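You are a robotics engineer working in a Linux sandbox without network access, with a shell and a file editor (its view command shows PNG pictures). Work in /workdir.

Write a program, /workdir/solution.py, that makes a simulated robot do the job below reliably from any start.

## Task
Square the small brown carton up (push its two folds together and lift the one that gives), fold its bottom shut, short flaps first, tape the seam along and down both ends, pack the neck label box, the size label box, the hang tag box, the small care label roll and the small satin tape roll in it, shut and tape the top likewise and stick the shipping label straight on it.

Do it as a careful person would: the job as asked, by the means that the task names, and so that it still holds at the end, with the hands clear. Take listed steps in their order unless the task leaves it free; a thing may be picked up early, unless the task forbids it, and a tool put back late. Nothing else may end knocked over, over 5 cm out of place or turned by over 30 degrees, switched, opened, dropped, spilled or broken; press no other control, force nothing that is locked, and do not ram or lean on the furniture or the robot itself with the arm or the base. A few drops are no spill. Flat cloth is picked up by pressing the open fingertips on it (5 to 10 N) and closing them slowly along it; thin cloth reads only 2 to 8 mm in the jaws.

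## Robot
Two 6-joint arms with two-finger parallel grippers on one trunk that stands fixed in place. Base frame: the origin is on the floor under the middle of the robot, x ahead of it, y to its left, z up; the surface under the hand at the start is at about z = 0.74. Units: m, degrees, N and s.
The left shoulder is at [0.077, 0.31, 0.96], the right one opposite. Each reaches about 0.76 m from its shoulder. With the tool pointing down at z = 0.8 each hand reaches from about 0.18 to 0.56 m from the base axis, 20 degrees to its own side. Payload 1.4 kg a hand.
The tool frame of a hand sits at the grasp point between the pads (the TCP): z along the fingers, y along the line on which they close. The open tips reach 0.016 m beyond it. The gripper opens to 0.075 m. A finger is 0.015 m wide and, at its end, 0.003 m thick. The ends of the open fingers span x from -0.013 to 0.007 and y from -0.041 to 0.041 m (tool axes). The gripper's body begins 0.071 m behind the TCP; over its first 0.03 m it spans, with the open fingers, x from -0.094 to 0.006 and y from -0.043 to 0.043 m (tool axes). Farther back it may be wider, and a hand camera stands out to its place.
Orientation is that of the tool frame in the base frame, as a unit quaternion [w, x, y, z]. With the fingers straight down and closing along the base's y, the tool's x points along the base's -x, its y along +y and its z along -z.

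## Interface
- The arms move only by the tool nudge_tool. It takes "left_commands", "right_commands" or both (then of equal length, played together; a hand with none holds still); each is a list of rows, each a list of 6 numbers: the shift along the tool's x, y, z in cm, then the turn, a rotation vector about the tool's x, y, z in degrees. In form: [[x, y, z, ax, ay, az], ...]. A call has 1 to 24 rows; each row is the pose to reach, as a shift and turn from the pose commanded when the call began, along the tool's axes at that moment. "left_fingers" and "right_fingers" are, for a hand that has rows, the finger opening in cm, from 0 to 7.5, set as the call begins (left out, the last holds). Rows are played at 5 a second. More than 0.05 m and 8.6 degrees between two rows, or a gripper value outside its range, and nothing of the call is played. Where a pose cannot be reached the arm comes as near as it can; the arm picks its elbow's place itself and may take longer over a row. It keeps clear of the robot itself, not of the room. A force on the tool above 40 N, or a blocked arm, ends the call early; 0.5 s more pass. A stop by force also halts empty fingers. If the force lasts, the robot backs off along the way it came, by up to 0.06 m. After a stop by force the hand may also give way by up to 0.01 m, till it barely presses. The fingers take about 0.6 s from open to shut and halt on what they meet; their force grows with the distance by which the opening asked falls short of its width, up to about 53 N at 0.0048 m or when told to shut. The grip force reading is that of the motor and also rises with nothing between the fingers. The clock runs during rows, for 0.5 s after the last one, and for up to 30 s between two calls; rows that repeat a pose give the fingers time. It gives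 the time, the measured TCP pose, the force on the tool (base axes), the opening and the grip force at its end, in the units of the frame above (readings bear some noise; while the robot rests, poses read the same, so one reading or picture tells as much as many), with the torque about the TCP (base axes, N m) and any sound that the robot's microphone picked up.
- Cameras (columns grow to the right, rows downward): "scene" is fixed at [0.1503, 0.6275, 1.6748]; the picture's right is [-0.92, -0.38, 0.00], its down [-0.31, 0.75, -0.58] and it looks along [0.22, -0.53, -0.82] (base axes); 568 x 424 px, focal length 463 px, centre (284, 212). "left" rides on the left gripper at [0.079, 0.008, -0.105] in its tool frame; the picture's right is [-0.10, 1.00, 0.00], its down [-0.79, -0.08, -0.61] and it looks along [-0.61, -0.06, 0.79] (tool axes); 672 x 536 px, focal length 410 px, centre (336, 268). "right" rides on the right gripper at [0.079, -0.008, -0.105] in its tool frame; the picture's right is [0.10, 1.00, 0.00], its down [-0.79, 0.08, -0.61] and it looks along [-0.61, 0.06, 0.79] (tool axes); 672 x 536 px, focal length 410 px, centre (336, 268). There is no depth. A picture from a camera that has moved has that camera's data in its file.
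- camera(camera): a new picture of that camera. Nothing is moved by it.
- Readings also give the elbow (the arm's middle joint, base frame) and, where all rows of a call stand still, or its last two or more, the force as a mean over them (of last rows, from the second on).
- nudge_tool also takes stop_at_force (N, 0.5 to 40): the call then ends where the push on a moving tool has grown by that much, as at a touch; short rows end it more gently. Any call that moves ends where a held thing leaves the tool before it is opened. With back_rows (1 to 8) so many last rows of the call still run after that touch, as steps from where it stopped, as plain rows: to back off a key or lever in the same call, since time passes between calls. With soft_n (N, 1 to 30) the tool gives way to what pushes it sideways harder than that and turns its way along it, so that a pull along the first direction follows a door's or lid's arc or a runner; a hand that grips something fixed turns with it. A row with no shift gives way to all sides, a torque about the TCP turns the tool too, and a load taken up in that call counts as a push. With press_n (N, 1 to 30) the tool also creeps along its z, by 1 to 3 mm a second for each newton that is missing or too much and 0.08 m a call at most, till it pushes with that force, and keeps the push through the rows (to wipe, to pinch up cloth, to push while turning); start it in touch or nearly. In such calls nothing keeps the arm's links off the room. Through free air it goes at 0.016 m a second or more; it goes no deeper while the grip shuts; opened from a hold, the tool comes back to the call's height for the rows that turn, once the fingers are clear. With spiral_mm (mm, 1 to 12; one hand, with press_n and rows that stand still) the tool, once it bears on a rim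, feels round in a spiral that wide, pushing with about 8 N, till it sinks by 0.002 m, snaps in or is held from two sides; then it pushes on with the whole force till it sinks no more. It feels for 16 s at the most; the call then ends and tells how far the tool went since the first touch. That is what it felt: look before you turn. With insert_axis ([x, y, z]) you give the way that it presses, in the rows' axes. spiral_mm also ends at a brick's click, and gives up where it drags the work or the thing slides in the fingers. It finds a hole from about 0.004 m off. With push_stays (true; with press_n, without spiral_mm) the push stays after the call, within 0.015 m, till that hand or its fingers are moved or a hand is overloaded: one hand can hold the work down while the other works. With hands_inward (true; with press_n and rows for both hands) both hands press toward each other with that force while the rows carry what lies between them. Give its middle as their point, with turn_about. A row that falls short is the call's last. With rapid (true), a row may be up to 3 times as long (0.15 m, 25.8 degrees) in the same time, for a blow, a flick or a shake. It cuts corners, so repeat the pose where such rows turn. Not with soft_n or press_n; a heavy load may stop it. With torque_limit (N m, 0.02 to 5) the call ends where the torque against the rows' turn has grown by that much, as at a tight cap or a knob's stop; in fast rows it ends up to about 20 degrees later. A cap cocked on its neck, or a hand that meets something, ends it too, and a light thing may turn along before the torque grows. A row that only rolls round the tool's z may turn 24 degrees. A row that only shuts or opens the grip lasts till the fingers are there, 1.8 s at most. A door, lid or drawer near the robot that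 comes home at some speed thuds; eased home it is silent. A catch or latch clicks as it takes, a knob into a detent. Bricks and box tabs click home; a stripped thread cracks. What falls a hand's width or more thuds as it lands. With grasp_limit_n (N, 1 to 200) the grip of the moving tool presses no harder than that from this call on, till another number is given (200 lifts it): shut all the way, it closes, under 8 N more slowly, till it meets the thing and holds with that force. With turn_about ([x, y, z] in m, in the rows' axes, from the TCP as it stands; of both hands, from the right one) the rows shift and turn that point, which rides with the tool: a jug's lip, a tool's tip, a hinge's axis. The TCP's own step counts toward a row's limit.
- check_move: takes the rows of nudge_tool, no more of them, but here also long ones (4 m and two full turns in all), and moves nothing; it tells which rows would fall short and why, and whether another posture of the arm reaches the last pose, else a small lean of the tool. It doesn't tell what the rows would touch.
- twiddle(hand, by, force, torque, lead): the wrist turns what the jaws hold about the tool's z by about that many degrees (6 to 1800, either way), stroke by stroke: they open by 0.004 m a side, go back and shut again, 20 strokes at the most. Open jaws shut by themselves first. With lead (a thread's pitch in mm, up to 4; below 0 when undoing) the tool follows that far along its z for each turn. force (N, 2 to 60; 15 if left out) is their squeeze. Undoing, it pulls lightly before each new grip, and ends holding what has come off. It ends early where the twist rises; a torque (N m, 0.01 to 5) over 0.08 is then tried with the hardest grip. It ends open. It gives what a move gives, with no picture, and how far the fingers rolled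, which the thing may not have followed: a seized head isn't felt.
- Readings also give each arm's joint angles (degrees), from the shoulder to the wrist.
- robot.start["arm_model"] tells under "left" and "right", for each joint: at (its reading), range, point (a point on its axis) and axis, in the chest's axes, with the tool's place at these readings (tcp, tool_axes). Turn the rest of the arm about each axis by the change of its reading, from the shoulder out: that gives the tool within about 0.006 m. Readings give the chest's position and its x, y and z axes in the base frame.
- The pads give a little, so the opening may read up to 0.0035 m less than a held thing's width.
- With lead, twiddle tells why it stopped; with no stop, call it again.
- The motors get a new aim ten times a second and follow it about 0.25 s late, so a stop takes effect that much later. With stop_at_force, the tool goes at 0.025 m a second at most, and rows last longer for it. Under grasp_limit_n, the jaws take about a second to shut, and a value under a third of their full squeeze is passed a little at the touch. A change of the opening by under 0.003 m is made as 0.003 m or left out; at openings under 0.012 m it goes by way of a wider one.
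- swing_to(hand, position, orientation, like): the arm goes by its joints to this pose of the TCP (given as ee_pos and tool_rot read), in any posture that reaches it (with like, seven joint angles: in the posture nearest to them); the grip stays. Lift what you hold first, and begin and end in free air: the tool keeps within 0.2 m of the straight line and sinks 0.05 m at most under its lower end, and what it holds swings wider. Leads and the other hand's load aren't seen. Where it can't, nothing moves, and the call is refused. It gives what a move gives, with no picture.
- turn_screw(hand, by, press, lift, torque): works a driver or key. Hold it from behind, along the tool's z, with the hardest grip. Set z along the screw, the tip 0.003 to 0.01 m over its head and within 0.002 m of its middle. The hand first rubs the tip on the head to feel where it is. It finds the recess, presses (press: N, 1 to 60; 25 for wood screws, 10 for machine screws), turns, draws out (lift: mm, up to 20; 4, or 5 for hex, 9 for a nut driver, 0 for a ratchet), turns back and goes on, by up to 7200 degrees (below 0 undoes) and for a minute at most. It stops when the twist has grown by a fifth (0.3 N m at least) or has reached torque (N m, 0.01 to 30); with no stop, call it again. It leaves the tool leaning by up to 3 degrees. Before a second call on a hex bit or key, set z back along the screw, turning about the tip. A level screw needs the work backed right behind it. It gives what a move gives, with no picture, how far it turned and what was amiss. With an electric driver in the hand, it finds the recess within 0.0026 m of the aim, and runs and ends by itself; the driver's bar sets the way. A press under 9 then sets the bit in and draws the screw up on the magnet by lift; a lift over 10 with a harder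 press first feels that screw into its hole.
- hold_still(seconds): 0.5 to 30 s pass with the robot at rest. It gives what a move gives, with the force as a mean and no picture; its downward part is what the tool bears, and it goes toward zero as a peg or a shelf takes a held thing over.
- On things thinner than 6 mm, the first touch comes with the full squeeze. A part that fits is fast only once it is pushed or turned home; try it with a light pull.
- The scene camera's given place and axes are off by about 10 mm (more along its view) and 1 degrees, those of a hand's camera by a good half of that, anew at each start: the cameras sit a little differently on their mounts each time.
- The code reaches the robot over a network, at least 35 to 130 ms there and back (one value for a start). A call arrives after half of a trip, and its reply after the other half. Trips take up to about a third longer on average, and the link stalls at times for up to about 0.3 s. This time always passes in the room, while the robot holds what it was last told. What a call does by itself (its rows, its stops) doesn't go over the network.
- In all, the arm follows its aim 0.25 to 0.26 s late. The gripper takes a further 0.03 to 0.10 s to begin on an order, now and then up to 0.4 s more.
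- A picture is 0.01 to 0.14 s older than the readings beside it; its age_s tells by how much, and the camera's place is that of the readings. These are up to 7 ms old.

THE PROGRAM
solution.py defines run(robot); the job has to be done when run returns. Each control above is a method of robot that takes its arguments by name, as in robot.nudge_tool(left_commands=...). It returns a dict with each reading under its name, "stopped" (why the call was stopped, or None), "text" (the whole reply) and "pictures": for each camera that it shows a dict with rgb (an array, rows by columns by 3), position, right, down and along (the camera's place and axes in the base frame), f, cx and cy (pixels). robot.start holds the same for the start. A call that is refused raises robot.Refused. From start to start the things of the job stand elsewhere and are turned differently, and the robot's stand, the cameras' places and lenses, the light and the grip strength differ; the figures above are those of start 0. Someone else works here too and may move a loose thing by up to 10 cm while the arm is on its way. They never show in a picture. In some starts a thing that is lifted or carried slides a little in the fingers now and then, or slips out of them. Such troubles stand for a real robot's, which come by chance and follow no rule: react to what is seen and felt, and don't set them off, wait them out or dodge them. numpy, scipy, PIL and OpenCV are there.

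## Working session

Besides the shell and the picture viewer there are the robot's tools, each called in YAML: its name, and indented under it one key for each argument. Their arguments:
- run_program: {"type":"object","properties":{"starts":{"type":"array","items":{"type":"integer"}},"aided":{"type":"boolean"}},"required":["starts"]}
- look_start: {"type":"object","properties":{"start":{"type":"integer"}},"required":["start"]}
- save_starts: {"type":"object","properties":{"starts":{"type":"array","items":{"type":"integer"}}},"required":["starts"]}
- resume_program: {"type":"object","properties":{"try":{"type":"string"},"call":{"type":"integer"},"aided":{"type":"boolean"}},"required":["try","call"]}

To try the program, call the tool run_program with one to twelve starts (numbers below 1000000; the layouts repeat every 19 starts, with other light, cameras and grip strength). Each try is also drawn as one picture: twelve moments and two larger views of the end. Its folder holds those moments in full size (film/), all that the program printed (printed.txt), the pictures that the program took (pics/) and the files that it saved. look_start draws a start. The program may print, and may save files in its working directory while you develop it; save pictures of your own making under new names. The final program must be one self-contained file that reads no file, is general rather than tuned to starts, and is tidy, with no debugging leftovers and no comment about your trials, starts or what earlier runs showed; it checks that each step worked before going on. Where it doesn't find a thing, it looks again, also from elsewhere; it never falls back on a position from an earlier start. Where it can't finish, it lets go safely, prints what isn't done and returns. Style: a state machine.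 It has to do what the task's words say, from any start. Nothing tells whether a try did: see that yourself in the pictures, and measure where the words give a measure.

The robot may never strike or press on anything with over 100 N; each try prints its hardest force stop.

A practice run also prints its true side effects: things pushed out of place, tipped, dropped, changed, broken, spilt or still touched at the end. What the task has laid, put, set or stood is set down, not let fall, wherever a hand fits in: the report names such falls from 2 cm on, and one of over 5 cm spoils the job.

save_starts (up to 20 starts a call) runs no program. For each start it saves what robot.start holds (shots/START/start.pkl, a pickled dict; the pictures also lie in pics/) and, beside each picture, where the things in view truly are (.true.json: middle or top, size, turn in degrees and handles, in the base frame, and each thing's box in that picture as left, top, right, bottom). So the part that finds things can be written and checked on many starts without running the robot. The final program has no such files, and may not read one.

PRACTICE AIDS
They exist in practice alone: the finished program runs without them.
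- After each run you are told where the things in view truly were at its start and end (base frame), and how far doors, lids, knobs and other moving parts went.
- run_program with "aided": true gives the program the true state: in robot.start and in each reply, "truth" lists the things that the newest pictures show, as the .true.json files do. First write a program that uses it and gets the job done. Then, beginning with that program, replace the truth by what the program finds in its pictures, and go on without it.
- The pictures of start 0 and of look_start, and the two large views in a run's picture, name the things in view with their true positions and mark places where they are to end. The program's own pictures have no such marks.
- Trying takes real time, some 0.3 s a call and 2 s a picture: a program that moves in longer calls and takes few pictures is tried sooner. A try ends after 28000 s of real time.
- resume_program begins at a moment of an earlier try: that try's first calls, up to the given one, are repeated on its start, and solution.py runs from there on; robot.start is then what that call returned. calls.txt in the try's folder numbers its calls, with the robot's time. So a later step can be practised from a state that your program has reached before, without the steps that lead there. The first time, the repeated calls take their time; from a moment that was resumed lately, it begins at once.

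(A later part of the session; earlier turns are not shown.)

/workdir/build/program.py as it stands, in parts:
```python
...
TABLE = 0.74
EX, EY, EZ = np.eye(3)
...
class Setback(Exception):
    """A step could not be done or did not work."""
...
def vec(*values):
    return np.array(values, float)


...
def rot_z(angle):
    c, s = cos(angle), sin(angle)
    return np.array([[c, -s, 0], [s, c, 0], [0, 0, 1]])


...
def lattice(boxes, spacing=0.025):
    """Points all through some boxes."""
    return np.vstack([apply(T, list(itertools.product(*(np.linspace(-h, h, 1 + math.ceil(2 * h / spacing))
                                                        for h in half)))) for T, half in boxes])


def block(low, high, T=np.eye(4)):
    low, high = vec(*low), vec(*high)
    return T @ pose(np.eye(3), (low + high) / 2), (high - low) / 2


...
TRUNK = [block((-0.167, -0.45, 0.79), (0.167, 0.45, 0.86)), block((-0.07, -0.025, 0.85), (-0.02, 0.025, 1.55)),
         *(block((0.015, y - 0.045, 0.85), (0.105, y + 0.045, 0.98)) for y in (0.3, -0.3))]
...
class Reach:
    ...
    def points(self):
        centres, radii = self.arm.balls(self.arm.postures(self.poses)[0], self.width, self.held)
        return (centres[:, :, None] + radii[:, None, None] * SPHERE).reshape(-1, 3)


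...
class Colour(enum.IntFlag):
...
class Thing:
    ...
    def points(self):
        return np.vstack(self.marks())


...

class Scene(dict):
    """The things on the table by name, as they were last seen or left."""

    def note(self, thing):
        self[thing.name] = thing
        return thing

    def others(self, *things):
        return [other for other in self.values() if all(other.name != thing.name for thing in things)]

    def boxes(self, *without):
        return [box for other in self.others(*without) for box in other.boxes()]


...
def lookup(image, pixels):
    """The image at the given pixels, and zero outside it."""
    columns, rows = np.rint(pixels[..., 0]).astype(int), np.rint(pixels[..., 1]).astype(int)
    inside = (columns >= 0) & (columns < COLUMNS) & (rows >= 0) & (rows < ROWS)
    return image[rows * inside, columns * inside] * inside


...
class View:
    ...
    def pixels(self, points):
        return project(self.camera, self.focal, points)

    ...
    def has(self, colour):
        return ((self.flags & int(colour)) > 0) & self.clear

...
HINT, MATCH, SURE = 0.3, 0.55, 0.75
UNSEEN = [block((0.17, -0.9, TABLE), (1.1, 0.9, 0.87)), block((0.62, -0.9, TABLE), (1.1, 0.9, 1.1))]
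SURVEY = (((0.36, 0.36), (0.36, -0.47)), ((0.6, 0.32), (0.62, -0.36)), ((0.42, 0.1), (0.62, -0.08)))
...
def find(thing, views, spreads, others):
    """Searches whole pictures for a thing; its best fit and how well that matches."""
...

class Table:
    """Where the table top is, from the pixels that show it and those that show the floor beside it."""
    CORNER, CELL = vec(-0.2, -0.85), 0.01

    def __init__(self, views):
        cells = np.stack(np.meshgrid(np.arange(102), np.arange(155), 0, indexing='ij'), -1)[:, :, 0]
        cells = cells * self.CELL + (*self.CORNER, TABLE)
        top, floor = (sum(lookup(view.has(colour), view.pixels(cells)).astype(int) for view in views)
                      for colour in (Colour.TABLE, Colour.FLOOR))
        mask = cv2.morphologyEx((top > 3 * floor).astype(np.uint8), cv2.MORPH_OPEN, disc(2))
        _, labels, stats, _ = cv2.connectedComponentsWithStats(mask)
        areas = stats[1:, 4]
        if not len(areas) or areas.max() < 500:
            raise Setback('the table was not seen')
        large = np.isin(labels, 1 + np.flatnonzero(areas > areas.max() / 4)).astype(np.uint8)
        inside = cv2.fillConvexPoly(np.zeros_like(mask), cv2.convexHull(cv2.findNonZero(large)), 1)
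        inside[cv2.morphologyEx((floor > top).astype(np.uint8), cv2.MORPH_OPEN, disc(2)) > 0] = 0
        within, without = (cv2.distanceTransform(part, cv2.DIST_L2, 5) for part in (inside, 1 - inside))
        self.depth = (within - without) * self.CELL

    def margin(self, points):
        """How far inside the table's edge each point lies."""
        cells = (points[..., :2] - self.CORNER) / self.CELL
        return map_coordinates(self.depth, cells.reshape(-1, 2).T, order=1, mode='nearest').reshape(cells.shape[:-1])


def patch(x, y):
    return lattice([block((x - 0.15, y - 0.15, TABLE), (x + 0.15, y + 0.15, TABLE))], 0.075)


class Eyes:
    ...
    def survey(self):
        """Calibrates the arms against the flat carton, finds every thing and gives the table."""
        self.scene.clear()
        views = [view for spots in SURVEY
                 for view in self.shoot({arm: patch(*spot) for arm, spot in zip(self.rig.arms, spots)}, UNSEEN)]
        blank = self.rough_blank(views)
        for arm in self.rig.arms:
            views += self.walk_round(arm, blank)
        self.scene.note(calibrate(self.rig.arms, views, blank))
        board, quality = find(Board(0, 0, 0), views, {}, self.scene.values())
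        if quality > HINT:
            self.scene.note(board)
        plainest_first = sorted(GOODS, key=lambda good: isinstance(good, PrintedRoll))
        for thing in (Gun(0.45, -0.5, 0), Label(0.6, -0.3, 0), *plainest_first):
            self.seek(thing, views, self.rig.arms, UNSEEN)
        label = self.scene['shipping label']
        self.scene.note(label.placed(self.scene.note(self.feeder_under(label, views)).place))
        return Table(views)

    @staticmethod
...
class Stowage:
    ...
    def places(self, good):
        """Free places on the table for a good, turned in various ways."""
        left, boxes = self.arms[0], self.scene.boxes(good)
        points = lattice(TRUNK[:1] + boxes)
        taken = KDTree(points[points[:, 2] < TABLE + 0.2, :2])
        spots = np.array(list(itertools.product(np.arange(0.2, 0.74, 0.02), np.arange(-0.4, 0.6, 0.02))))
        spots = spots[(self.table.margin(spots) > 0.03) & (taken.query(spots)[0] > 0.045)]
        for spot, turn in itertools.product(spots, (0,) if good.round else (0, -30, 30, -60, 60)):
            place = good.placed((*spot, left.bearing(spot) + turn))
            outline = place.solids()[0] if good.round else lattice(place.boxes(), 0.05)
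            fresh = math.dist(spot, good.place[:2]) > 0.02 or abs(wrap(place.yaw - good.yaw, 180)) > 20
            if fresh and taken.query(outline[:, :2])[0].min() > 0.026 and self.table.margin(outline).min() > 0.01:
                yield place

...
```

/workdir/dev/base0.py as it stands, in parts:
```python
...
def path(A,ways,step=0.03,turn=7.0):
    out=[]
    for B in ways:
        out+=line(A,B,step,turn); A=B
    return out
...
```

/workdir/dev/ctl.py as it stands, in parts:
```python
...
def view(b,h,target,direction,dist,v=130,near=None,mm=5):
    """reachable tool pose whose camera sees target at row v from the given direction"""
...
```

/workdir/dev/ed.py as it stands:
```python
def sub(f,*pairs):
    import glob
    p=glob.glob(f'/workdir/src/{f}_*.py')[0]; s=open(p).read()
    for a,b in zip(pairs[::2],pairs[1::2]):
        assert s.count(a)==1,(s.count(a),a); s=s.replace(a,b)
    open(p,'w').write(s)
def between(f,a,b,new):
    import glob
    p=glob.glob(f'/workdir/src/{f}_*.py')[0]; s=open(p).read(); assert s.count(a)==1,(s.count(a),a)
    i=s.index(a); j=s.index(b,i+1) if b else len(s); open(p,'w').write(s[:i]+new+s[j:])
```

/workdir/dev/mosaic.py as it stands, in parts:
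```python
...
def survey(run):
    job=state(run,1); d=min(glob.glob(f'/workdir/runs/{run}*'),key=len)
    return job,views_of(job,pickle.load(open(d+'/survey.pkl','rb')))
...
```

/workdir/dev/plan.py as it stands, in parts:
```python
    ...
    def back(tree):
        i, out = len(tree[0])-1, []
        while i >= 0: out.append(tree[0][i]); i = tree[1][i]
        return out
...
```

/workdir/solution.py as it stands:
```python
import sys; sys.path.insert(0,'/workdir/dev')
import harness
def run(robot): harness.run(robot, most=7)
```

```bash
cd /workdir; cat src/k_job.py
```

```text
# ------------------------------------------------------------------------------------------------ the job

def require(condition, trouble):
    if not condition:
        raise Setback(trouble)


def near(thing, other, distance, angle):
    return math.dist(thing.place[:2], other.place[:2]) < distance and abs(wrap(thing.yaw - other.yaw)) < angle


class Job:
    """The state machine. A state is a method that does one step and returns the next state."""
    SETBACKS, VISITS = 5, 30
    STEPS = ('carton squared up', 'bottom shut and taped', 'goods packed', 'top shut and taped', 'label stuck on',
             'tape gun put back')

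    def __init__(self, robot):
        self.rig, self.scene = Rig(robot), Scene()
        self.eyes, self.layout = Eyes(self.rig, self.scene), None
        self.arms = self.left, self.right = self.rig.arms
        self.state, self.done = self.survey, set()
        self.setbacks, self.visits = collections.Counter(), collections.Counter()
        self.unpacked, self.gun_home, self.taken = [good.name for good in GOODS], None, {}

    def run(self):
        while self.state:
            self.step()
        missing = [step for step in self.STEPS if step not in self.done]
        print('Not done: ' + '; '.join(missing) if missing else 'The job is done.')

    def step(self):
        name = self.state.__name__
        key = name, len(self.done), len(self.unpacked)
        self.visits[key] += 1
        try:
            require(self.visits[key] <= self.VISITS, 'no headway')
            self.state = self.state()
        except Setback as setback:
            print(f'{name}: {setback}')
            self.setbacks[key] += 1
            self.let_go()
            self.state = self.after_setback(name) if self.setbacks[key] <= self.SETBACKS else self.after_failure(name)

    def after_setback(self, name):
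        """Most states look first and can simply be tried again; the others go by way of one that does."""
        detours = {self.review_tube: ('square_up', 'stand_up'), self.review_station: ('bring_to_station',),
                   self.review_flaps: ('fold_short_flaps', 'fold_far_flap', 'fold_near_flap', 'start_tape', 'run_tape',
                                       'check_tape'),
                   self.review_turn: ('turn_over', 'pack'), self.check_label: ('stick_label',)}
        return next((review for review, names in detours.items() if name in names), self.state)

    def after_failure(self, name):
        if name == 'withdraw':
            return None
        return self.return_gun if self.gun_home and name != 'return_gun' else self.withdraw

    @property
    def carton(self):
        return self.scene['carton']

    @property
    def station(self):
        return self.layout.bottom if self.carton.stance == 'inverted' else self.layout.top

    # Moves that several states use.

    def play(self, *motions, **options):
        self.rig.play(*motions, **options)

    def move(self, goals, grip=None, past=(), rest=0):
        self.rig.travel(goals, self.scene.boxes(*past), grip, rest=rest)

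    def lift(self, *arms, height=0.04):
        """Takes the push off and draws the hands up, and back if they cannot go straight up."""
        def way_out(arm):
            T = arm.goal
            ends = [shifted(raised(T, height * up), -T[:3, 2] * height * (1 - up)) for up in (1, 0.5, 0)]
            return next((end for end in ends if arm.room(end) > 2), ends[-1])

        self.play(*(arm.to(way_out(arm), push=[ZERO]) for arm in arms))

    def approach(self, arm, thing, hover, opening):
        """Hovers over a thing, and gives its place after a last look at it."""
        other = self.rig.other(arm)
        self.move({arm: hover} if other.push.any() else {arm: hover, other: other.rest}, opening, rest=2)
        glimpsed = self.eyes.glance(thing, arm)
        seen = glimpsed or self.eyes.look(thing, [arm])
        require(near(seen, thing, 0.03, 15), f'the {thing.name} is not where it was')
        if not glimpsed:
            self.move({arm: hover}, opening)
        return seen

    def grip(self, arm, thing, T, width, limit=200):
        self.play(arm.to(raised(T, 0.025), T))
        self.play(arm.stay(5, grip=0.0), grasp_limit_n=limit)
        require(abs(arm.width - width) < 0.007, f'the fingers did not close on the {thing.name}')
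        self.taken[arm] = thing, T

    def take_up(self, arm, held, load=None):
        """Lifts what the hand has gripped and makes sure that it has come along."""
        width, arm.held, arm.load = arm.width, held, load
        self.play(arm.to(raised(arm.goal, 0.05)))
        require(abs(arm.width - width) < 0.007, 'the thing slipped out')

    def release(self, arm, opening):
        arm.load = None
        self.play(arm.stay(1))
        self.play(arm.stay(3, grip=min(opening, OPEN)), grasp_limit_n=200)
        arm.held = None
        self.taken.pop(arm, None)

    def put(self, arm, T, past=()):
        """Sets what the hand holds down on the table."""
        width = arm.width
        self.move({arm: raised(T, 0.05)}, past=past)
        require(abs(arm.width - width) < 0.007, 'the thing slipped out')
        self.play(arm.to(raised(T, 0.002), step=0.012))
        self.release(arm, width + 0.024)
        self.lift(arm, height=0.055)

    def put_back(self, arm):
        thing, T = self.taken[arm]
        self.put(arm, T, [thing])

    def let_go(self):
        """Puts back what the hands hold, notes where a thing that has slipped out fell, and draws the hands clear."""
        for arm in self.arms:
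            with contextlib.suppress(Setback):
                if arm in self.taken and arm.width > 0.01:
                    self.put_back(arm)
            if arm in self.taken:
                thing, T = self.taken.pop(arm)
                under = arm.actual @ inverse(T) @ thing.frame
                self.scene.note(thing.placed((*under[:2, 3], azimuth(under[:3, 0]))))
            arm.held = arm.load = None
        with contextlib.suppress(Setback):
            self.play(*(arm.stay(3, [ZERO], min(OPEN, arm.width + 0.015)) for arm in self.arms), grasp_limit_n=200)
        for arm in self.arms:
            with contextlib.suppress(Setback):
                for _ in range(4):
                    self.lift(arm)
                    if box_gaps(*arm.balls(arm.aim), self.scene.boxes() or FIXTURES).min() > 0.005:
                        break

    def pick(self, grasp):
        """Takes a good and gives the place that it had."""
        arm, good = grasp.arm, grasp.good
        hover = raised(grasp.pose(grasp.aligned(good)), HOVER)
        good = grasp.aligned(self.approach(arm, good, hover, grasp.opening))
        T = grasp.pose(good)
        self.grip(arm, good, T, good.size[1], limit=15)
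        self.take_up(arm, good.balls(T))
        return good

    def relocate(self, grasp, place):
        good = self.pick(grasp)
        self.put(grasp.arm, grasp.pose(place), [good])
        if not self.eyes.glance(self.scene.note(place), grasp.arm):
            self.eyes.look(place, [grasp.arm])

    # The states.

    def survey(self):
        for arm in self.arms:
            self.rig.synchronise(arm, 0.005)
        self.rig.table = self.eyes.survey()
        self.layout = Layout(self.rig, self.scene)
        return self.clear_space

    def clear_space(self):
        """Moves the goods out of the room that the carton and the hands need."""
        packing = replace(self.layout.spit, stance='upright')
        stowage = Stowage(self.layout, self.unpacked, packing, self.layout.keep_out(self.carton))
        for good in stowage.misplaced():
            if relocation := stowage.relocation(good):
                self.relocate(*relocation)
                return self.clear_space
            print(f'there is no better place for the {good.name} yet')
        return self.drag_blank

    def drag_blank(self):
        """Slides the flat carton to its station under the fingertips of both hands."""
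        blank = self.eyes.look(self.carton, self.arms)
        if near(blank, self.layout.blank, 0.018, 6):
            return self.square_up
        route = [blank, *self.layout.route(blank)]
        ways = {arm: self.layout.dragging(arm, route) for arm in self.arms}
        self.move({arm: raised(way[0], 0.04) for arm, way in ways.items()}, 0.0)
        self.play(*(arm.to(way[0]) for arm, way in ways.items()))
        self.play(*(arm.stay(2, -4 * EZ) for arm in self.arms))
        strides = {arm: np.diff(np.array(way)[:, :3, 3], axis=0) for arm, way in ways.items()}
        self.scene.note(route[-1])
        self.play(*(arm.along(way[1:], [2.8 * d / max(np.linalg.norm(d), 0.004) - 4 * EZ for d in strides[arm]])
                    for arm, way in ways.items()))
        self.lift(*self.arms)
        return self.drag_blank

    def square_up(self):
        """Pushes the two folds together and lifts the right one, well past square since the card springs back."""
        left, right = self.arms
        across = self.carton.toward(EY)
        tube = self.carton.placed(self.carton.place - 0.008 * across)
        guides = {left: fence_pose, right: arc_pose}
        beside = {left: shifted(fence_pose(tube, 2), 0.018 * across - 0.002 * EZ), right: arc_pose(tube, 2)}
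        self.move({arm: raised(T, 0.04) for arm, T in beside.items()}, 0.0)
        self.play(*(arm.to(T, step=0.012, grip=GAUGE * (arm is right)) for arm, T in beside.items()))
        self.play(*(arm.stay(3, -3 * EZ) for arm in self.arms))
        floor = {arm: np.clip(arm.lag[2], -0.004, 0.004) for arm in self.arms}

        def swing(start, end, share=1.0):
            walls = steps(start, end, 1.5 if max(start, end) < 15 else 3)
            self.play(*(arm.along([raised(guides[arm](tube, wall), floor[arm]) for wall in walls],
                                  [share * squeeze(arm, tube, wall) for wall in walls]) for arm in self.arms))

        def leave(start, end, share):
            swing(start, end, share)
            self.play(*(arm.to(shifted(arm.goal, 0.04 * EZ + 0.05 * arm.side * across), push=[ZERO])
                        for arm in self.arms))

        def slack():
            """How much nearer the hands are to each other than their aims, less what they bend under the push."""
            return (right.lag - left.lag) @ across - 0.0008 * right.push[:3] @ across

        self.scene.note(tube)
        self.play(left.to(raised(beside[left], floor[left] + 0.002), raised(fence_pose(tube, 2), floor[left]),
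                          step=0.005, push=[ZERO, -1.5 * across]),
                  right.to(raised(arc_pose(tube, tube.wall), floor[right]), step=0.005))
        self.play(left.stay(3, -5 * across), right.stay(3, 5 * across - 2 * EZ))
        require(slack() < 0.028, 'the fingers missed a fold')
        self.play(*(arm.stay(6, squeeze(arm, tube, tube.wall)) for arm in self.arms))
        seated, stages = slack(), np.maximum((0, 14, 40), tube.wall)
        for start, end in zip(stages, stages[1:]):
            swing(start, end)
            if not seated - 0.011 < slack() < 0.04:
                leave(end, tube.wall, 0.25)
                raise Setback('the fold did not give')
        self.scene.note(replace(tube, wall=SPRUNG))
        swing(stages[-1], OVERBEND)
        self.rig.wait(1)
        leave(OVERBEND, SPRUNG + 5, 0.0)
        return self.review_tube

    def review_tube(self):
        """Sees how far the tube has got: still flat, open, or standing."""
        lying = self.carton if self.carton.stance == 'lying' else replace(self.layout.blank, wall=SPRUNG)
        tube = self.eyes.look(self.carton, self.arms, [self.layout.stood, replace(lying, wall=8.0), lying], wall=12)
        if tube.stance != 'lying':
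            return self.bring_to_station
        if tube.wall > 38:
            return self.stand_up
        if tube.wall < AJAR:
            self.scene.note(replace(tube, wall=2.0))
            return self.drag_blank
        return self.square_up

    def stand_up(self):
        """Pinches the upper bottom flap and swings the tube up to stand on its top flaps."""
        right = self.right
        entry, swing = self.layout.righting(self.carton)
        self.move({self.left: self.left.rest, right: entry[0]}, 0.06)
        self.play(right.to(*entry[1:], step=0.02))
        self.play(right.along(padded(line(entry[-1], swing[0], 0.012), 6), grip=0.0))
        require(right.width > 0.001, 'the fingers missed the flap')
        self.scene.note(self.layout.stood)
        self.play(right.to(*swing[1:-1], step=0.018))
        self.play(right.to(swing[-1], step=0.01))
        self.play(right.stay(3, grip=0.04))
        self.play(right.to(shifted(swing[-1], EZ * 0.01 - swing[-1][:3, 2] * 0.04)))
        return self.review_tube

    def bring_to_station(self):
        """Carries the carton by its short flaps to where it is shut, and sets its corners square."""
        carton, station = self.carton, self.station
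        if near(carton, station, 0.02, 6) and abs(carton.wall - 90) < 6:
            self.done.add('carton squared up')
            return self.park_gun
        lift, pull = (0.012, 2 * EZ) if carton.stance == 'upright' else (0.006, ZERO)
        self.move({arm: pinch_pose(arm, carton, HOVER) for arm in self.arms}, 0.04)
        self.play(*(arm.to(pinch_pose(arm, carton)) for arm in self.arms))
        self.play(*(arm.stay(4, grip=0.0) for arm in self.arms))
        require(min(arm.width for arm in self.arms) > 0.001, 'the fingers missed a flap')
        self.play(*(arm.to(pinch_pose(arm, carton, lift), step=0.006, push=pull) for arm in self.arms))
        stops = [replace(station, wall=91.0)]
        if carton.wall < 80:
            stops.insert(0, sheared(self.layout.stood))
        for stop in stops:
            route = passing(self.carton, stop)
            self.scene.note(stop)
            self.play(*(arm.along([pinch_pose(arm, each, lift) for each in route]) for arm in self.arms))
            if stop is not stops[-1]:
                self.rig.wait(7)
        self.play(*(arm.to(pinch_pose(arm, self.carton), step=0.006, push=ZERO) for arm in self.arms))
        self.play(*(arm.stay(3, grip=0.04) for arm in self.arms))
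        self.lift(*self.arms, height=HOVER)
        return self.review_station

    def review_station(self):
        self.eyes.look(self.carton, self.arms, wall=6)
        return self.bring_to_station

    def swing_gun(self, place):
        """Turns the gun on the table by its handle."""
        right = self.right
        gun = self.eyes.look(self.scene['tape gun'], [right])
        if near(gun, place, 0.02, 8):
            self.gun_home = self.gun_home or gun
            return True
        gun = self.approach(right, gun, raised(gun.frame @ TURNING_GRIP, 0.06), 0.05)
        start, end = gun.frame @ TURNING_GRIP, place.frame @ TURNING_GRIP
        self.grip(right, gun, start, HANDLE)
        self.gun_home = self.gun_home or gun
        self.play(right.to(raised(start, 0.02), raised(end, 0.02), end, step=0.012))
        self.release(right, 0.05)
        self.scene.note(place)
        self.lift(right, height=0.06)
        return False

    def park_gun(self):
        return self.fold_short_flaps if self.swing_gun(self.layout.parked) else self.park_gun

    def begin_fold(self, arm, fold):
        """Brings the slant of the fingers up to a flap from its outside; gives the flap's angle."""
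        angle = min(getattr(self.carton, fold.flap), 40)
        T = fold.pose(self.carton, angle)
        outside = shifted(T, self.carton.toward(FLAPS[fold.flap] * 0.016))
        self.move({arm: raised(outside, 0.018)}, 0.0)
        self.play(arm.to(outside, T, step=0.009, push=[ZERO]))
        return angle

    def press(self, arm, fold, *angles):
        for start, end in zip(angles, angles[1:]):
            if end > start:
                self.play(fold.press(arm, self.carton, start, end))
                shortfall = arm.lag @ self.carton.toward(fold.normal(end))
                require(-0.035 < shortfall < 0.008, f'the {fold.flap} flap did not fold')

    def fold_short_flaps(self):
        """Creases the right flap well past shut, then folds the left one and holds both down with one hand."""
        left, right = self.left, self.right
        self.move({left: left.rest})
        carton, past_shut = self.carton, 112 if self.carton.stance == 'inverted' else 105
        self.press(right, RIGHT_FOLD, self.begin_fold(right, RIGHT_FOLD), 60, past_shut)
        self.rig.wait(3)
        self.play(right.along([RIGHT_FOLD.pose(carton, angle) for angle in steps(past_shut, 40, 12)], [ZERO]))
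        carton = self.eyes.look(replace(carton, right=64.0), [left], wall=3, right=8, far=5, near=3)
        require(carton.right > 50, 'the right flap sprang back')
        self.press(right, LEFT_FOLD, self.begin_fold(right, LEFT_FOLD), 60, 98)
        self.play(right.to(BRIDGE.pose(carton, 100), step=0.01, push=BRIDGE.push(carton, 100)))
        self.scene.note(replace(carton, right=92.0, left=92.0))
        return self.fold_far_flap

    def fold_far_flap(self):
        """Folds the far flap over the short ones; the right hand leaves them and pins it."""
        left, right, carton = self.left, self.right, self.carton
        start = self.begin_fold(left, FAR_FOLD)
        self.press(left, FAR_FOLD, start, max(start, 25), 50)
        if right.push.any():
            T = raised(right.goal, 0.06)
            self.play(right.to(T, shifted(T, carton.toward((-0.02, -0.04, 0.05))), step=0.02, push=[ZERO]))
        self.press(left, FAR_FOLD, 50, 70, 93)
        self.scene.note(replace(carton, far=90.0, right=90.0, left=90.0))
        self.move({right: raised(pin_pose(carton), 0.025)}, 0.0)
        self.play(right.to(pin_pose(carton), step=0.008))
        self.play(right.stay(2, -8 * EZ))
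        self.lift(left)
        return self.fold_near_flap

    def fold_near_flap(self):
        """Folds the near flap and keeps both shut with the left hand, across the seam."""
        left, right = self.left, self.right
        carton = self.eyes.look(self.carton, [left], far=8)
        require(carton.far > SHUT, 'the far flap sprang up')
        self.press(left, NEAR_FOLD, self.begin_fold(left, NEAR_FOLD), 46, 90)
        self.play(left.stay(3, -13 * EZ), right.to(raised(right.goal, 0.04), push=[ZERO]))
        carton = self.eyes.look(carton.shut(), [right], near=8, far=8)
        require(min(carton.near, carton.far) > SHUT, 'the long flaps sprang up')
        self.scene.note(carton.shut())
        return self.start_tape

    def review_flaps(self):
        """Sees which flaps are still open after a setback."""
        carton = self.carton
        states = [replace(carton, near=near_angle, far=far_angle, right=short, left=short)
                  for near_angle, far_angle, short in ((0, 0, 0), (0, 0, 60), (0, 45, 85), (45, 45, 85), (90, 90, 90))]
        carton = self.eyes.look(carton, self.arms, states, near=12, far=12)
        if not self.layout.workable(carton):
            if max(carton.right, carton.left) < 25:
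                return self.bring_to_station
            carton = self.slide(carton.placed(self.station.place))
        if min(carton.near, carton.far) > SHUT:
            self.scene.note(carton.shut())
            return self.start_tape
        return self.fold_far_flap if carton.far > 25 else self.fold_short_flaps

    def start_tape(self):
        """Takes the gun and gets the tape to catch on the right end; else lays the gun down to begin anew."""
        right, carton = self.right, self.carton
        gun = self.eyes.look(self.scene['tape gun'], [right])
        gun = self.approach(right, gun, raised(gun.frame @ TAPING_GRIP, 0.06), 0.05)
        self.grip(right, gun, gun.frame @ TAPING_GRIP, HANDLE)
        gripped = self.rig.photograph(right)
        self.take_up(right, GUN_BALLS, GUN_LOAD)
        self.move({right: taping_pose(carton, *TAPE_START[0, :3])}, past=[gun])
        if not self.left.push.any():
            self.pin(self.layout.anchor(carton), [gun])
        if gun_shift(gripped, self.rig.photograph(right)) > 28:
            print('the tape gun has slid in the fingers')
        elif any(self.catch_tape(harder) for harder in (1.0, 1.2, 1.4)):
            return self.run_tape
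        else:
            print('the tape has not caught')
        self.put_back(right)
        self.eyes.look(carton, [right])
        return self.start_tape

    def catch_tape(self, harder):
        """Presses the roller on the right end and rolls it a little; backs off unless the tape is then heard."""
        catch = TAPE_CATCH * (1, 1, 1, harder, 1)
        self.rig.sounds.clear()
        self.roll([*TAPE_START, catch[0]], 0.012)
        self.roll(catch, 0.003)
        if 'rip' not in self.rig.sounds:
            self.roll([catch[-1], *TAPE_START[1::-1]], 0.012)
            return False
        return True

    def roll(self, way, step):
        self.play(rolling(self.right, self.carton, way, step))
        require(np.linalg.norm(self.right.lag) < 0.026, 'the tape gun has snagged')

    def run_tape(self):
        """Rolls the strip up the right end, along the seam and down the left end."""
        left, gun = self.left, self.scene['tape gun']
        for part in (TAPE_RISE[:3], TAPE_RISE[2:]):
            self.roll(part, 0.012)
        self.lift(left, height=0.02)
        self.pin(self.layout.anchor(self.carton), [gun])
        for part in (TAPE_FALL[:4], TAPE_FALL[3:8], TAPE_FALL[7:]):
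            self.roll(part, 0.007)
        unbroken = 'snap' not in self.rig.sounds
        self.roll(TAPE_CUT, 0.007)
        self.lift(left, height=0.02)
        self.move({left: left.rest}, past=[gun])
        self.put_back(self.right)
        require(unbroken, 'the tape broke on the way')
        return self.check_tape

    def pin(self, T, past):
        self.move({self.left: raised(T, 0.02)}, 0.0, past)
        self.play(self.left.to(T, step=0.008))
        self.play(self.left.stay(2, ANCHOR_PUSH))

    def seam_taped(self, carton, arm):
        """Whether the half of the seam on the arm's side is taped; None if it cannot be seen."""
        ends = sorted((0, arm.side * LENGTH / 2))
        seam = lattice([block((-0.008, ends[0], LID), (0.008, ends[1], LID), carton.frame)], 0.008)
        return self.eyes.taped(seam, carton.toward(EX * 0.048), EZ, 0.08, arm)

    def end_taped(self, carton, arm):
        end = arm.side * (LENGTH / 2 + CARD)
        tail = lattice([block((-0.008, end, LID - 0.034), (0.008, end, LID - 0.014), carton.frame)], 0.005)
        return self.eyes.taped(tail, carton.toward(EX * 0.048), carton.toward(EY * arm.side), 0.04, arm)

    def check_tape(self):
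        carton = self.eyes.look(self.carton, self.arms)
        for arm, taped in itertools.product(self.arms, (self.seam_taped, self.end_taped)):
            require(taped(carton, arm) is not False, f'tape is missing toward the {arm.name} end')
        self.done.add('bottom shut and taped' if carton.stance == 'inverted' else 'top shut and taped')
        return self.turn_over if carton.stance == 'inverted' else self.stick_label

    def slide(self, station):
        """Slides and turns the shut carton between both hands."""
        carton = self.carton
        force = 2.5 if carton.stance == 'inverted' else 4.0
        route = passing(carton, station, turn=4.5)

        def squeeze(arm, each):
            return each.toward(unit(EX - EY)) * force * arm.side

        self.move({arm: cage_pose(arm, carton, 0.015, 0.04) for arm in self.arms}, 0.05)
        self.play(*(arm.to(cage_pose(arm, carton, 0.015), cage_pose(arm, carton), step=0.012) for arm in self.arms))
        self.play(*(arm.stay(2, squeeze(arm, carton)) for arm in self.arms))
        self.scene.note(station)
        self.play(*(arm.along([cage_pose(arm, each) for each in route], [squeeze(arm, each) for each in route])
                    for arm in self.arms))
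        self.play(*(arm.to(cage_pose(arm, station, 0.015), cage_pose(arm, station, 0.015, 0.04), push=[ZERO])
                    for arm in self.arms))
        return self.eyes.look(station, self.arms)

    def turn_over(self):
        """Lifts the carton between both hands, rolls it half a turn and sets it on its taped bottom."""
        carton = self.carton
        if not near(carton, self.layout.spit, 0.02, 8):
            self.slide(carton.placed(self.layout.spit.place))
            return self.turn_over

        def through(stages, **options):
            ways = {arm: [spit_pose(arm, carton, *stage) for stage in stages] for arm in self.arms}
            self.play(*(arm.along(way, **options) for arm, way in ways.items()))

        self.move({arm: spit_pose(arm, carton, SPIT_GRIP, 0, 0.02) for arm in self.arms}, 0.0)
        through([(SPIT_GRIP, 0, out) for out in steps(0.02, 0, 0.007)])
        self.play(*(arm.stay(3, carton.toward(-13 * EY * arm.side)) for arm in self.arms))
        through([(height, 0) for height in steps(SPIT_GRIP, SPIT_CLEAR, 0.012)])
        self.scene.note(carton.turned_over())
        through([(SPIT_CLEAR, roll) for roll in steps(0, SPIT_ROLL, 6.9)])
        through([(height, SPIT_ROLL) for height in steps(SPIT_CLEAR, SPIT_DOWN, 0.01)])
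        through([(SPIT_DOWN + 0.005, SPIT_ROLL - 5, out) for out in steps(0, 0.025, 0.01)], push=[ZERO])
        return self.review_turn

    def review_turn(self):
        """Sees where the carton stands, and by the tape on its top whether it is still bottom up."""
        carton = self.eyes.look(self.carton, self.arms)
        if len(self.unpacked) == len(GOODS):
            upright = carton.stance == 'upright'
            inverted = carton.turned_over() if upright else carton
            if all(self.seam_taped(inverted, arm) is upright for arm in self.arms):
                self.scene.note(carton.turned_over())
        return self.pack if self.carton.stance == 'upright' else self.turn_over

    def pack(self):
        """Packs the next good; one that stands awkwardly is first put down somewhere handier."""
        if not self.unpacked:
            self.done.add('goods packed')
            return self.bring_to_station
        left, carton, good = self.left, self.carton, self.scene[self.unpacked[0]]
        stowage = Stowage(self.layout, self.unpacked, carton)
        grade, grasp = stowage.fetching(good, self.scene.boxes(good))
        if grade != stowage.DIRECT:
            relocation = stowage.relocation(good)
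            require(relocation, f'the {good.name} is out of reach')
            self.relocate(*relocation)
            return self.pack
        good = self.pick(grasp)
        berthed = BERTHS[good.name].holding(good, carton)
        T, opening = grasp.pose(berthed), good.size[1] + 0.012
        way = threaded(left, shifted(T, carton.toward((0, 0.006, 0.006))), opening, left.held, carton)
        self.move({left: way[-1]}, past=[good])
        require(abs(left.width - good.size[1]) < 0.007, 'the thing slipped out')
        self.play(left.along(way[::-1] + [raised(T, 0.003), T]))
        require(np.linalg.norm(left.lag) < 0.02, f'the {good.name} did not go in')
        require(abs(left.width - good.size[1]) < 0.007, 'the thing slipped out')
        self.release(left, opening)
        del self.scene[self.unpacked.pop(0)]
        self.play(left.along(way))
        return self.review_turn

    def stick_label(self):
        """Peels the label off its feeder, lays its free end on the far flap, lets go and presses it down."""
        left, right, carton = self.left, self.right, self.carton
        station, hold = self.layout.labelling(carton)
        if station is not carton:
            self.slide(station)
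            return self.stick_label
        self.move({left: left.rest})
        label = self.eyes.look(self.scene['shipping label'], [right])
        (before, pinch, *way_off), (above, laid, *way_out) = hold.peeling(label), hold.laying(carton)
        self.move({right: before}, 0.03)
        self.play(right.to(pinch, step=0.01))
        self.play(right.stay(4, grip=0.0))
        self.play(right.to(*way_off, step=0.01))
        right.held = hold.balls()
        self.move({right: above, left: raised(dab_pose(carton, 0.06), 0.06)}, 0.0, [label])
        self.play(right.to(laid, step=0.01))
        self.dab(0.035)
        self.release(right, 0.015)
        self.play(right.to(*way_out, step=0.01))
        self.scene.note(stuck_label(carton))
        self.move({right: right.rest})
        for along, across in ((0, 0), (-0.036, 0.018), (-0.036, -0.018), (0.036, -0.018), (0.036, 0.018)):
            self.dab(along, across)
        self.lift(left)
        return self.check_label

    def dab(self, along, across=0.0):
        T = dab_pose(self.carton, along, across)
        self.play(self.left.to(raised(self.left.goal, 0.012), raised(T, 0.012), T, push=[ZERO]))
        self.play(self.left.stay(2, -5 * EZ))

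    def check_label(self):
        """The label is on the carton, or else still on its feeder."""
        meant = self.scene.note(stuck_label(self.eyes.look(self.carton, [self.left])))
        label = self.eyes.sight(meant, [self.left])
        if not label:
            label = self.eyes.sight(Label(*self.scene['label feeder'].place), [self.right])
            require(label, 'the label is neither on the carton nor on its feeder')
            return self.stick_label
        if near(label, meant, 0.03, 10):
            self.done.add('label stuck on')
        else:
            print('the label has stuck askew')
        return self.return_gun

    def return_gun(self):
        if not self.swing_gun(self.gun_home):
            return self.return_gun
        self.done.add('tape gun put back')
        return self.withdraw

    def withdraw(self):
        self.move({arm: arm.rest for arm in self.arms})


def run(robot):
    Job(robot).run()
```

```bash
cd /workdir; cat dev/ed.py; sed -n 1,45p src/g_fitting.py; sed -n 160,238p src/e_models.py; sed -n 60,135p dev/harness.py
```

```text
def sub(f,*pairs):
    import glob
    p=glob.glob(f'/workdir/src/{f}_*.py')[0]; s=open(p).read()
    for a,b in zip(pairs[::2],pairs[1::2]):
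        assert s.count(a)==1,(s.count(a),a); s=s.replace(a,b)
    open(p,'w').write(s)
def between(f,a,b,new):
    import glob
    p=glob.glob(f'/workdir/src/{f}_*.py')[0]; s=open(p).read(); assert s.count(a)==1,(s.count(a),a)
    i=s.index(a); j=s.index(b,i+1) if b else len(s); open(p,'w').write(s[:i]+new+s[j:])


# -------------------------------------------------------------------------------- fitting models to pictures

def filled(mask):
    """Each patch of a mask grown to its hull, so that print and labels on a thing count as part of it."""
    mask = cv2.morphologyEx(mask.astype(np.uint8), cv2.MORPH_OPEN, disc(1))
    for contour in cv2.findContours(cv2.dilate(mask, disc(2)), cv2.RETR_EXTERNAL, cv2.CHAIN_APPROX_SIMPLE)[0]:
        patch = cv2.drawContours(np.zeros_like(mask), [contour], 0, 1, -1) & mask
        cv2.fillConvexPoly(mask, cv2.convexHull(cv2.findNonZero(patch)), 1)
    return mask > 0


def closed(mask):
    """A mask with its holes and narrow gaps filled."""
    mask = cv2.morphologyEx(mask.astype(np.uint8), cv2.MORPH_CLOSE, disc(4))
    cv2.drawContours(mask, cv2.findContours(mask, cv2.RETR_EXTERNAL, cv2.CHAIN_APPROX_SIMPLE)[0], -1, 1, -1)
    return cv2.morphologyEx(mask, cv2.MORPH_OPEN, disc(2)) > 0


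class Evidence:
    """What one picture says about a thing: 1 where it shows it, -1 where it does not, 0 where it cannot tell."""

    def __init__(self, view, thing, others=()):
        self.view = view
        hiding = [solid for other in others if not isinstance(other, thing.supports) for solid in other.solids()]
        unknown = ~view.clear | view.cover(hiding, 3)
        wanted = view.has(thing.colour) & ~unknown
        if isinstance(thing, Label):
            wanted = closed(wanted)
        else:
            unknown |= view.has(Colour.DARK)
        if isinstance(thing, (Good, Board)):
            wanted = filled(wanted)
        self.score = np.where(wanted, 1, np.where(unknown, 0, -1)).astype(np.int8)
        self.coarse = cv2.resize(self.score.astype(np.float32), None, fx=0.5, fy=0.5, interpolation=cv2.INTER_AREA)

    def amount(self, point, radius):
        """How many pixels show the colour near a point."""
        return (self.view.cover([point + radius * SPHERE]) & (self.score > 0)).sum()

    def overlap(self, solids):
        mask = silhouette([self.view.pixels(solid) for solid in solids], 0.5)
        return cv2.mean(self.coarse, mask)[0] * cv2.countNonZero(mask)

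        points = apply(inverse(tool), lattice([(T, half - 0.012) for T, half in self.boxes()], 0.04))
        return np.c_[points, np.full(len(points), 0.014)]


class PrintedRoll(Good):
    """A roll whose own colour is too like the table's; it is known by the mouth of its card core."""

    def marks(self):
        return [apply(self.frame, cylinder(0, 0, 0.0222, self.size[2], self.size[2]))]


GOODS = (Good(0, 0, 0, 'neck label box', (0.09, 0.05, 0.034), Colour.GREEN),
         Good(0, 0, 0, 'size label box', (0.075, 0.045, 0.03), Colour.YELLOW),
         Good(0, 0, 0, 'hang tag box', (0.095, 0.052, 0.036), Colour.BLUE),
         PrintedRoll(0, 0, 0, 'care label roll', (0.055, 0.055, 0.032), Colour.CARD, True),
         Good(0, 0, 0, 'satin tape roll', (0.055, 0.055, 0.032), Colour.PINK, True))


@dataclass(frozen=True)
class Gun(Thing):
    """The tape gun, lying on its side; its frame is in its middle, with x from the handle to the roller."""
    base: float = TABLE
    name, colour, other_colours, period = 'tape gun', Colour.RED | Colour.PINK, Colour.TAPE | Colour.CARD, 360

    @property
    def frame(self):
        return pose(rot_z(self.yaw), (self.x, self.y, self.base + 0.029))

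    def marks(self):
        return [corners(block((-0.151, -0.03, -0.012), (-0.023, -0.008, 0.012), self.frame)),
                apply(self.frame, cylinder(0.038, 0.008, 0.037, 0.025, 0.025))]

    def boxes(self):
        return [block(low, high, self.frame) for low, high in (
            ((-0.154, -0.03, -0.029), (-0.01, -0.008, 0.018)), ((-0.017, -0.047, -0.029), (0.093, 0.063, 0.029)),
            ((0.06, -0.063, -0.029), (0.154, 0.0, 0.027)))]


@dataclass(frozen=True)
class Feeder(Thing):
    """What the shipping label lies on; it has the label's place."""
    name, colour = 'label feeder', Colour.DARK

    def boxes(self):
        return [block((-0.027, -0.06, 0), (0.093, 0.06, 0.075), self.frame)]


@dataclass(frozen=True)
class Label(Thing):
    """The shipping label; x runs from the end that overhangs the feeder to the end that lies on it."""
    z: float = TABLE + 0.075
    name, colour, supports = 'shipping label', Colour.WHITE, (Feeder, Carton)

    @property
    def frame(self):
        return pose(rot_z(self.yaw), (self.x, self.y, self.z))

    def boxes(self):
        return [block((-0.0513, -0.033, 0), (0.0513, 0.033, 0), self.frame)]


@dataclass(frozen=True)
class Board(Thing):
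    """The instruction board, which leans back along x from the middle of its foot."""
    name, colour, other_colours, period = 'board', Colour.WHITE, ~Colour.WHITE, 360

    def marks(self):
        return [corners(self.slab(0.003))]

    def boxes(self):
        return [self.slab(0.15)]

    def turns(self, point):
        return azimuth(point) + np.arange(-40, 41, 20)

    def slab(self, thickness):
        return block((0, -0.213, 0), (thickness, 0.213, 0.341), self.frame @ pose(rot(EY, 29.7), ZERO))


        if vs: cv2.imwrite(f'ov/{seen[0]}.jpg',np.hstack([overlay(v,[r[0]]) for v in vs])[:420,:,::-1])
        if len(views)<5:
            keep=[(v.arm.name,v.q,v.width,v.other,v.lens,v.focal,cv2.imencode('.png',v.rgb)[1]) for v in views]
            pickle.dump((thing,r,keep,dict(job.scene),n),open(f'ov/{seen[0]}.pkl','wb'))
        seen[0]+=1; return r
    fit0,find0,share0=P.fit,P.find,Eyes.taped
    P.fit=lambda t,v,s,o=(): shown('fit',t,v,fit0(t,v,s,o))
    P.find=lambda t,v,s,o: shown('find',t,v,find0(t,v,s,o))
    def share(*a):
        r=share0(*a); spy.log('    share',r,'pic',spy.pics); return r
    Eyes.taped=share
    shift0=P.gun_shift
    def shift(a,b):
        r=shift0(a,b); spy.log('    gun_shift',r,'pic',spy.pics); return r
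    P.gun_shift=shift
    look0=Eyes.look
    def look(*a,**k):
        r=look0(*a,**k)
        if job.state.__name__ in DETAIL: scene_pic(job)
        return r
    Eyes.look=look
    cal=P.calibrate
    def calibrate(arms,views,carton):
        pickle.dump([(v.arm.name,v.q,v.width,v.other,v.lens,v.focal,cv2.imencode('.png',v.rgb)[1]) for v in views],open('survey.pkl','wb'))
        c=cal(arms,views,carton); T=spy.truth.get('small brown carton')
        if T: spy.to_world=pose(rot_z(c.yaw),(c.x,c.y,0))@inverse(pose(rot_z(T['yaw']+90),(*T['centre'][:2],0)))
        spy.log('calibrated',short(c),T and (T['centre'],T['yaw']),*(a.offset for a in arms)); return c
    P.calibrate=calibrate
    P.print=lambda *a: (spy.log('PRINT',*a),builtins.print(f'{spy.t:.0f}',*a))
    base=sum(job.setbacks.values())
    try:
        while job.state:
            name=job.state.__name__; state,job.state,job.rig.robot=job.state,None,None
            pickle.dump(dict(job=job,state=name,calls=spy.calls,to_world=spy.to_world),open(f'st/{n:03d}.pkl','wb')); job.state,job.rig.robot=state,spy
            spy.log(f'STATE {n} {name}')
            if name==until or sum(job.setbacks.values())-base>=most or count==0: break
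            job.step(); n+=1; count-=1
            if name=='survey' and job.layout:
                L=job.layout; spy.log('LAYOUT',*(short(t)[7:24] for t in (L.blank,L.bottom,L.spit,L.top)),short(L.parked)); pickle.dump((job.scene,L.table),open('scene.pkl','wb'))
    except Exception: spy.log(traceback.format_exc()); print(traceback.format_exc(limit=-2))
    print('end',n,job.state and job.state.__name__,len(job.done)); return job
def show(job,tag,*arms):
    "truth of carton parts in the frame of the scene's carton"
    spy=job.rig.robot; c=job.carton; I=inverse(c.frame)@spy.to_world; out=[]
    for n,v in sorted(spy.truth.items()):
        k=n.replace('small brown carton','').split()
        if 'carton' not in n or 'inside' in n: continue
        if not k or k==['back','wall']: out.append(('F' if not k else 'B')+mm(apply(I,vec(*v['centre'])))+(f'y{wrap(v["yaw"]+azimuth(I[:3,0])+90,180):.0f}' if not k else ''))
        if 'now' in v and (k==['left','wall'] or 'flap' in k) and abs(v['now'])>1.5: out.append(f'{k[0][0]}{k[1][0]}{v["now"]:.0f}')
    spy.log('SHOW',tag,*out,*(a.name[0].upper()+mm(rot_z(-c.yaw)@a.lag)+'ff'+nn(rot_z(-c.yaw)@a.push[:3])+'+'+nn(rot_z(-c.yaw)@residual(a)) for a in arms))
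def nn(v): return '('+','.join(f'{x:.1f}' for x in v)+')'
DETAIL=set()
def residual(arm):
    "extra force at the fingertips that the joint errors show"
    T=arm.goal; p=apply(T,vec(-.008,0,.008)); J=np.column_stack([(apply(arm.tool(arm.aim+.01*e),vec(-.008,0,.008))-p)/rad(.01) for e in np.eye(6)])
    w=1/STIFFNESS; return np.linalg.lstsq(J.T*w[:,None],rad(arm.aim-arm.q),rcond=None)[0]
def scene_pic(job): job.rig.robot.camera(camera='scene')
def gunshow(job,tag):
    "true roller centre in the carton's frame (across, along, over the lid) and the gun's true axis"
    spy=job.rig.robot; scene_pic(job); g=spy.truth.get('red tape gun'); c=job.carton; I=inverse(c.frame)@spy.to_world
    exp=inverse(c.frame)@job.right.actual@inverse(TAPING_GRIP)
    if not g: spy.log('GUN',tag,'unseen',job.rig.sounds); return
    m,h=apply(I,vec(*g['centre'])),apply(I,vec(*g['handles'][0]))
    H=vec(-.0935,-.019,0); d=m-h; ang=math.atan2(-d[1],-d[2])-math.atan2(.019,.0935)
    R=np.column_stack([(0,-math.sin(ang),-math.cos(ang)),(0,-math.cos(ang),math.sin(ang)),-EX])
    spy.log('GUN',tag,'centre',mm(m-EZ*LID),'read',mm(exp[:3,3]-EZ*LID),'lean %.1f'%deg(ang),'dx',mm(d[:1]),'roller',mm(m+R@ROLLER-EZ*LID),'read',mm(apply(exp,ROLLER)-EZ*LID),g['yaw'],g['tilt'],'res',nn(rot_z(-c.yaw)@residual(job.right)),job.rig.sounds,spy.true(c))
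```

```bash
cd /workdir; python - <<'E'
import sys; sys.path.insert(0,'dev')
from ed import *
between('h','class Table:','def patch(x, y)','''def find_table(views):
    """Fits the table top to the places that show its colour and to those that show the floor round it."""
    cells = np.stack(np.meshgrid(np.arange(-40, 120), np.arange(-100, 100), 0, indexing='ij'), -1)[:, :, 0] / 100
    top, floor = (sum(lookup(view.has(colour), view.pixels(cells + TABLE * EZ)).astype(int) for view in views)
                  for colour in (Colour.TABLE, Colour.FLOOR))
    top, floor = np.float32(top > 3 * floor), np.float32(floor > top)
    offsets = np.moveaxis(np.mgrid[-80:81, -80:81], 0, -1) / 100

    def fitted(yaw):
        depth = Table(0, 0, yaw).margin(offsets)
        inside, rim = np.float32(depth > 0), np.float32(np.abs(depth) < 0.04)
        score = (cv2.filter2D(top, -1, inside * (0.1 + 0.3 * rim), borderType=cv2.BORDER_CONSTANT)
                 + cv2.filter2D(floor, -1, rim * (1 - inside) - inside, borderType=cv2.BORDER_CONSTANT))
        return score.max(), Table(*cells.reshape(-1, 3)[score.argmax(), :2], yaw)

    score, table = max(map(fitted, np.arange(-60, 61, 1.5)), key=lambda result: result[0])
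    if score < 500:
        raise Setback('the table was not seen')
    return table


''')
sub('h','''"""Calibrates the arms against the flat carton, finds every thing and gives the table."""''','''"""Calibrates the arms against the flat carton and finds every thing."""''',
"        board, quality = find(Board","        self.scene.note(find_table(views))\n        board, quality = find(Board",
"        return Table(views)\n","",
"UNSEEN = [block((0.17, -0.9, TABLE), (1.1, 0.9, 0.87)), block((0.62, -0.9, TABLE), (1.1, 0.9, 1.1))]",
"UNSEEN = [block((0.17, -0.9, TABLE), (1.1, 0.9, 0.87)), block((0.62, -0.9, TABLE), (1.1, 0.9, 1.1)),\n          block((0.42, -0.9, TABLE), (1.1, -0.58, 1.7))]")
sub('e','class Scene(dict):','''@dataclass(frozen=True)
class Table(Thing):
    """The table top, with x toward its back. Its boxes are the walls and furniture that may stand round it."""
    name = 'table'

    def boxes(self):
        return [block(low, high, self.frame) for low, high in (
            ((0.38, -0.9, -0.1), (0.7, 0.9, 1)), ((-0.06, -0.9, -0.1), (0.38, -0.62, 1)),
            ((-0.06, 0.62, -0.1), (0.38, 0.9, 1)))]

    def solids(self):
        return []

    def margin(self, points):
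        """How far inside the table's edge each point lies."""
        local = (points[..., :2] - (self.x, self.y)) @ rot_z(self.yaw)[:2, :2]
        return (vec(0.35, 0.6) - np.abs(local)).min(-1)


class Scene(dict):''')
sub('k',"        self.rig.table = self.eyes.survey()\n","        self.eyes.survey()\n        self.rig.table = self.scene['table']\n")
sub('j',"        left, boxes = self.arms[0], self.scene.boxes(good)\n        points = lattice(TRUNK[:1] + boxes)\n","        left, points = self.arms[0], lattice(TRUNK[:1] + self.scene.boxes(good, self.table))\n")
E
grep -n "map_coordinates" src/*.py; sed -n 1,59p dev/harness.py | cut -c1-220
```

```text
src/a_geometry.py:18:from scipy.ndimage import map_coordinates
"""solution.py stub: harness.run(robot, resume=('061_start11', 23), until='tape', most=4). Logs to log.txt, overlays ov/, states st/."""
import sys,os,pickle,time,shutil,traceback,builtins; sys.path.insert(0,'/workdir/build'); sys.path.insert(0,'/workdir/dev')
import program as P
from program import *
from offline import overlay,classes
np.set_printoptions(suppress=True,precision=1,linewidth=250)
def mm(v): return '('+','.join(f'{1000*x:.0f}' for x in v)+')'
def short(t):
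    if t is None: return 'None'
    s=f'{t.name} {mm((t.x,t.y))} {t.yaw:.1f}'
    if isinstance(t,Carton): s+=f' {t.stance} w{t.wall:.0f} n{t.near:.0f} f{t.far:.0f} r{t.right:.0f} l{t.left:.0f}'
    return s
class Spy:
    def __init__(s,robot):
        s.robot,s.Refused,s.start=robot,robot.Refused,robot.start; s.calls=0; s.t=robot.start['time_s']; s.truth={}; s.last=robot.start; s.pics=0
        s.to_world=np.eye(4); s.f=open('log.txt','w',buffering=1)
    def log(s,*a): print(f'{s.calls:3d} {s.t:5.0f}',*a,file=s.f)
    def __getattr__(s,name):
        def call(**k):
            try: r=getattr(s.robot,name)(**k)
            except s.Refused as e: s.log('REFUSED',name,str(e)[:300]); raise
            s.calls+=1; s.pics+=name=='camera'; s.t=r.get('time_s',s.t); s.truth={t['name']:t for t in r.get('truth',[])}
            if name!='camera': s.last=r
            for l in r.get('text','').split('\n'):
                if any(w in l for w in ('heard','leant','out of reach','stopped','short')) and not l.startswith('truth'): s.log('  TEXT',l[:240])
            return r
        return call
    def true(s,thing):
        "truth minus estimate, world frame"
        T=next((v for n,v in s.truth.items() if n.endswith(thing.name) and 'centre' in v),None)
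        if T is None: return ''
        c=apply(s.to_world,vec(*T['centre'])); yaw=T['yaw']+azimuth(s.to_world[:3,0])
        if isinstance(thing,Carton):
            mine=min(thing.panels()[0][[0,2]],key=lambda p:math.dist(p,c)); out=f'err {mm(c-mine)} {wrap(yaw+90-thing.yaw,180):.0f} tilt {T["tilt"]}'
            for n,v in s.truth.items():
                if 'carton' in n and 'now' in v and (n.endswith('left wall') or ('flap' in n and ('top' in n)==(thing.stance=='upright'))): out+=f' {n.split()[3][0] if "flap" in n else "W"}{v["now"]:.0f}'
            return out
        return f'err {mm(c[:2]-thing.place[:2])} z{1000*c[2]:.0f} {wrap(yaw-thing.yaw+90*isinstance(thing,Label),thing.period):.0f} tilt {T.get("tilt")}'
def run(robot,resume=None,until=None,most=5,edit=None,count=999):
    spy=Spy(robot); os.makedirs('ov',exist_ok=True); os.makedirs('st',exist_ok=True); shutil.copy('/workdir/build/program.py','program.txt')
    n=0
    if resume:
        n=resume[1]; d=pickle.load(open(f'/workdir/runs/{resume[0]}/st/{n:03d}.pkl','rb')); job=d['job']
        spy.calls,spy.to_world=d['calls'],d['to_world']; job.rig.robot=spy; job.state=getattr(job,d['state']); job.rig.read(robot.start)
        if edit: edit(job)
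    else: job=Job(spy)
    def where(): return '/'.join(f.name for f in traceback.extract_stack()[:-2] if f.filename.endswith('program.py') and f.name not in('step','play','move'))+':'+str([f.lineno for f in traceback.extract_stack() if f.file
    play=Rig.play
    def logged(rig,*m,**o):
        try: play(rig,*m,**o)
        finally:
            w=where(); free='travel' in w; c=job.scene.get('carton')
            if job.state.__name__ in DETAIL and not free: show(job,w[-22:],*(x.arm for x in m))
            else: spy.log(' ',w,*(f'{x.arm.name[0].upper()} lag{mm(x.arm.lag)}'+('' if free else f' F{np.round(spy.last[x.arm.name+"_wrist_force"]).astype(int).tolist()} w{1000*x.arm.width:.1f}') for x in m),'|',spy.true
    Rig.play=logged
    seen=[0]
    def shown(kind,thing,views,r):
        spy.log('   ',kind,f'q{r[1]:.2f}',short(r[0]),'|',spy.true(r[0]),f'[ov{seen[0]}]')
        vs=sorted(views,key=lambda v:-(v.cover(r[0].marks())&v.clear).sum())[:2]
```

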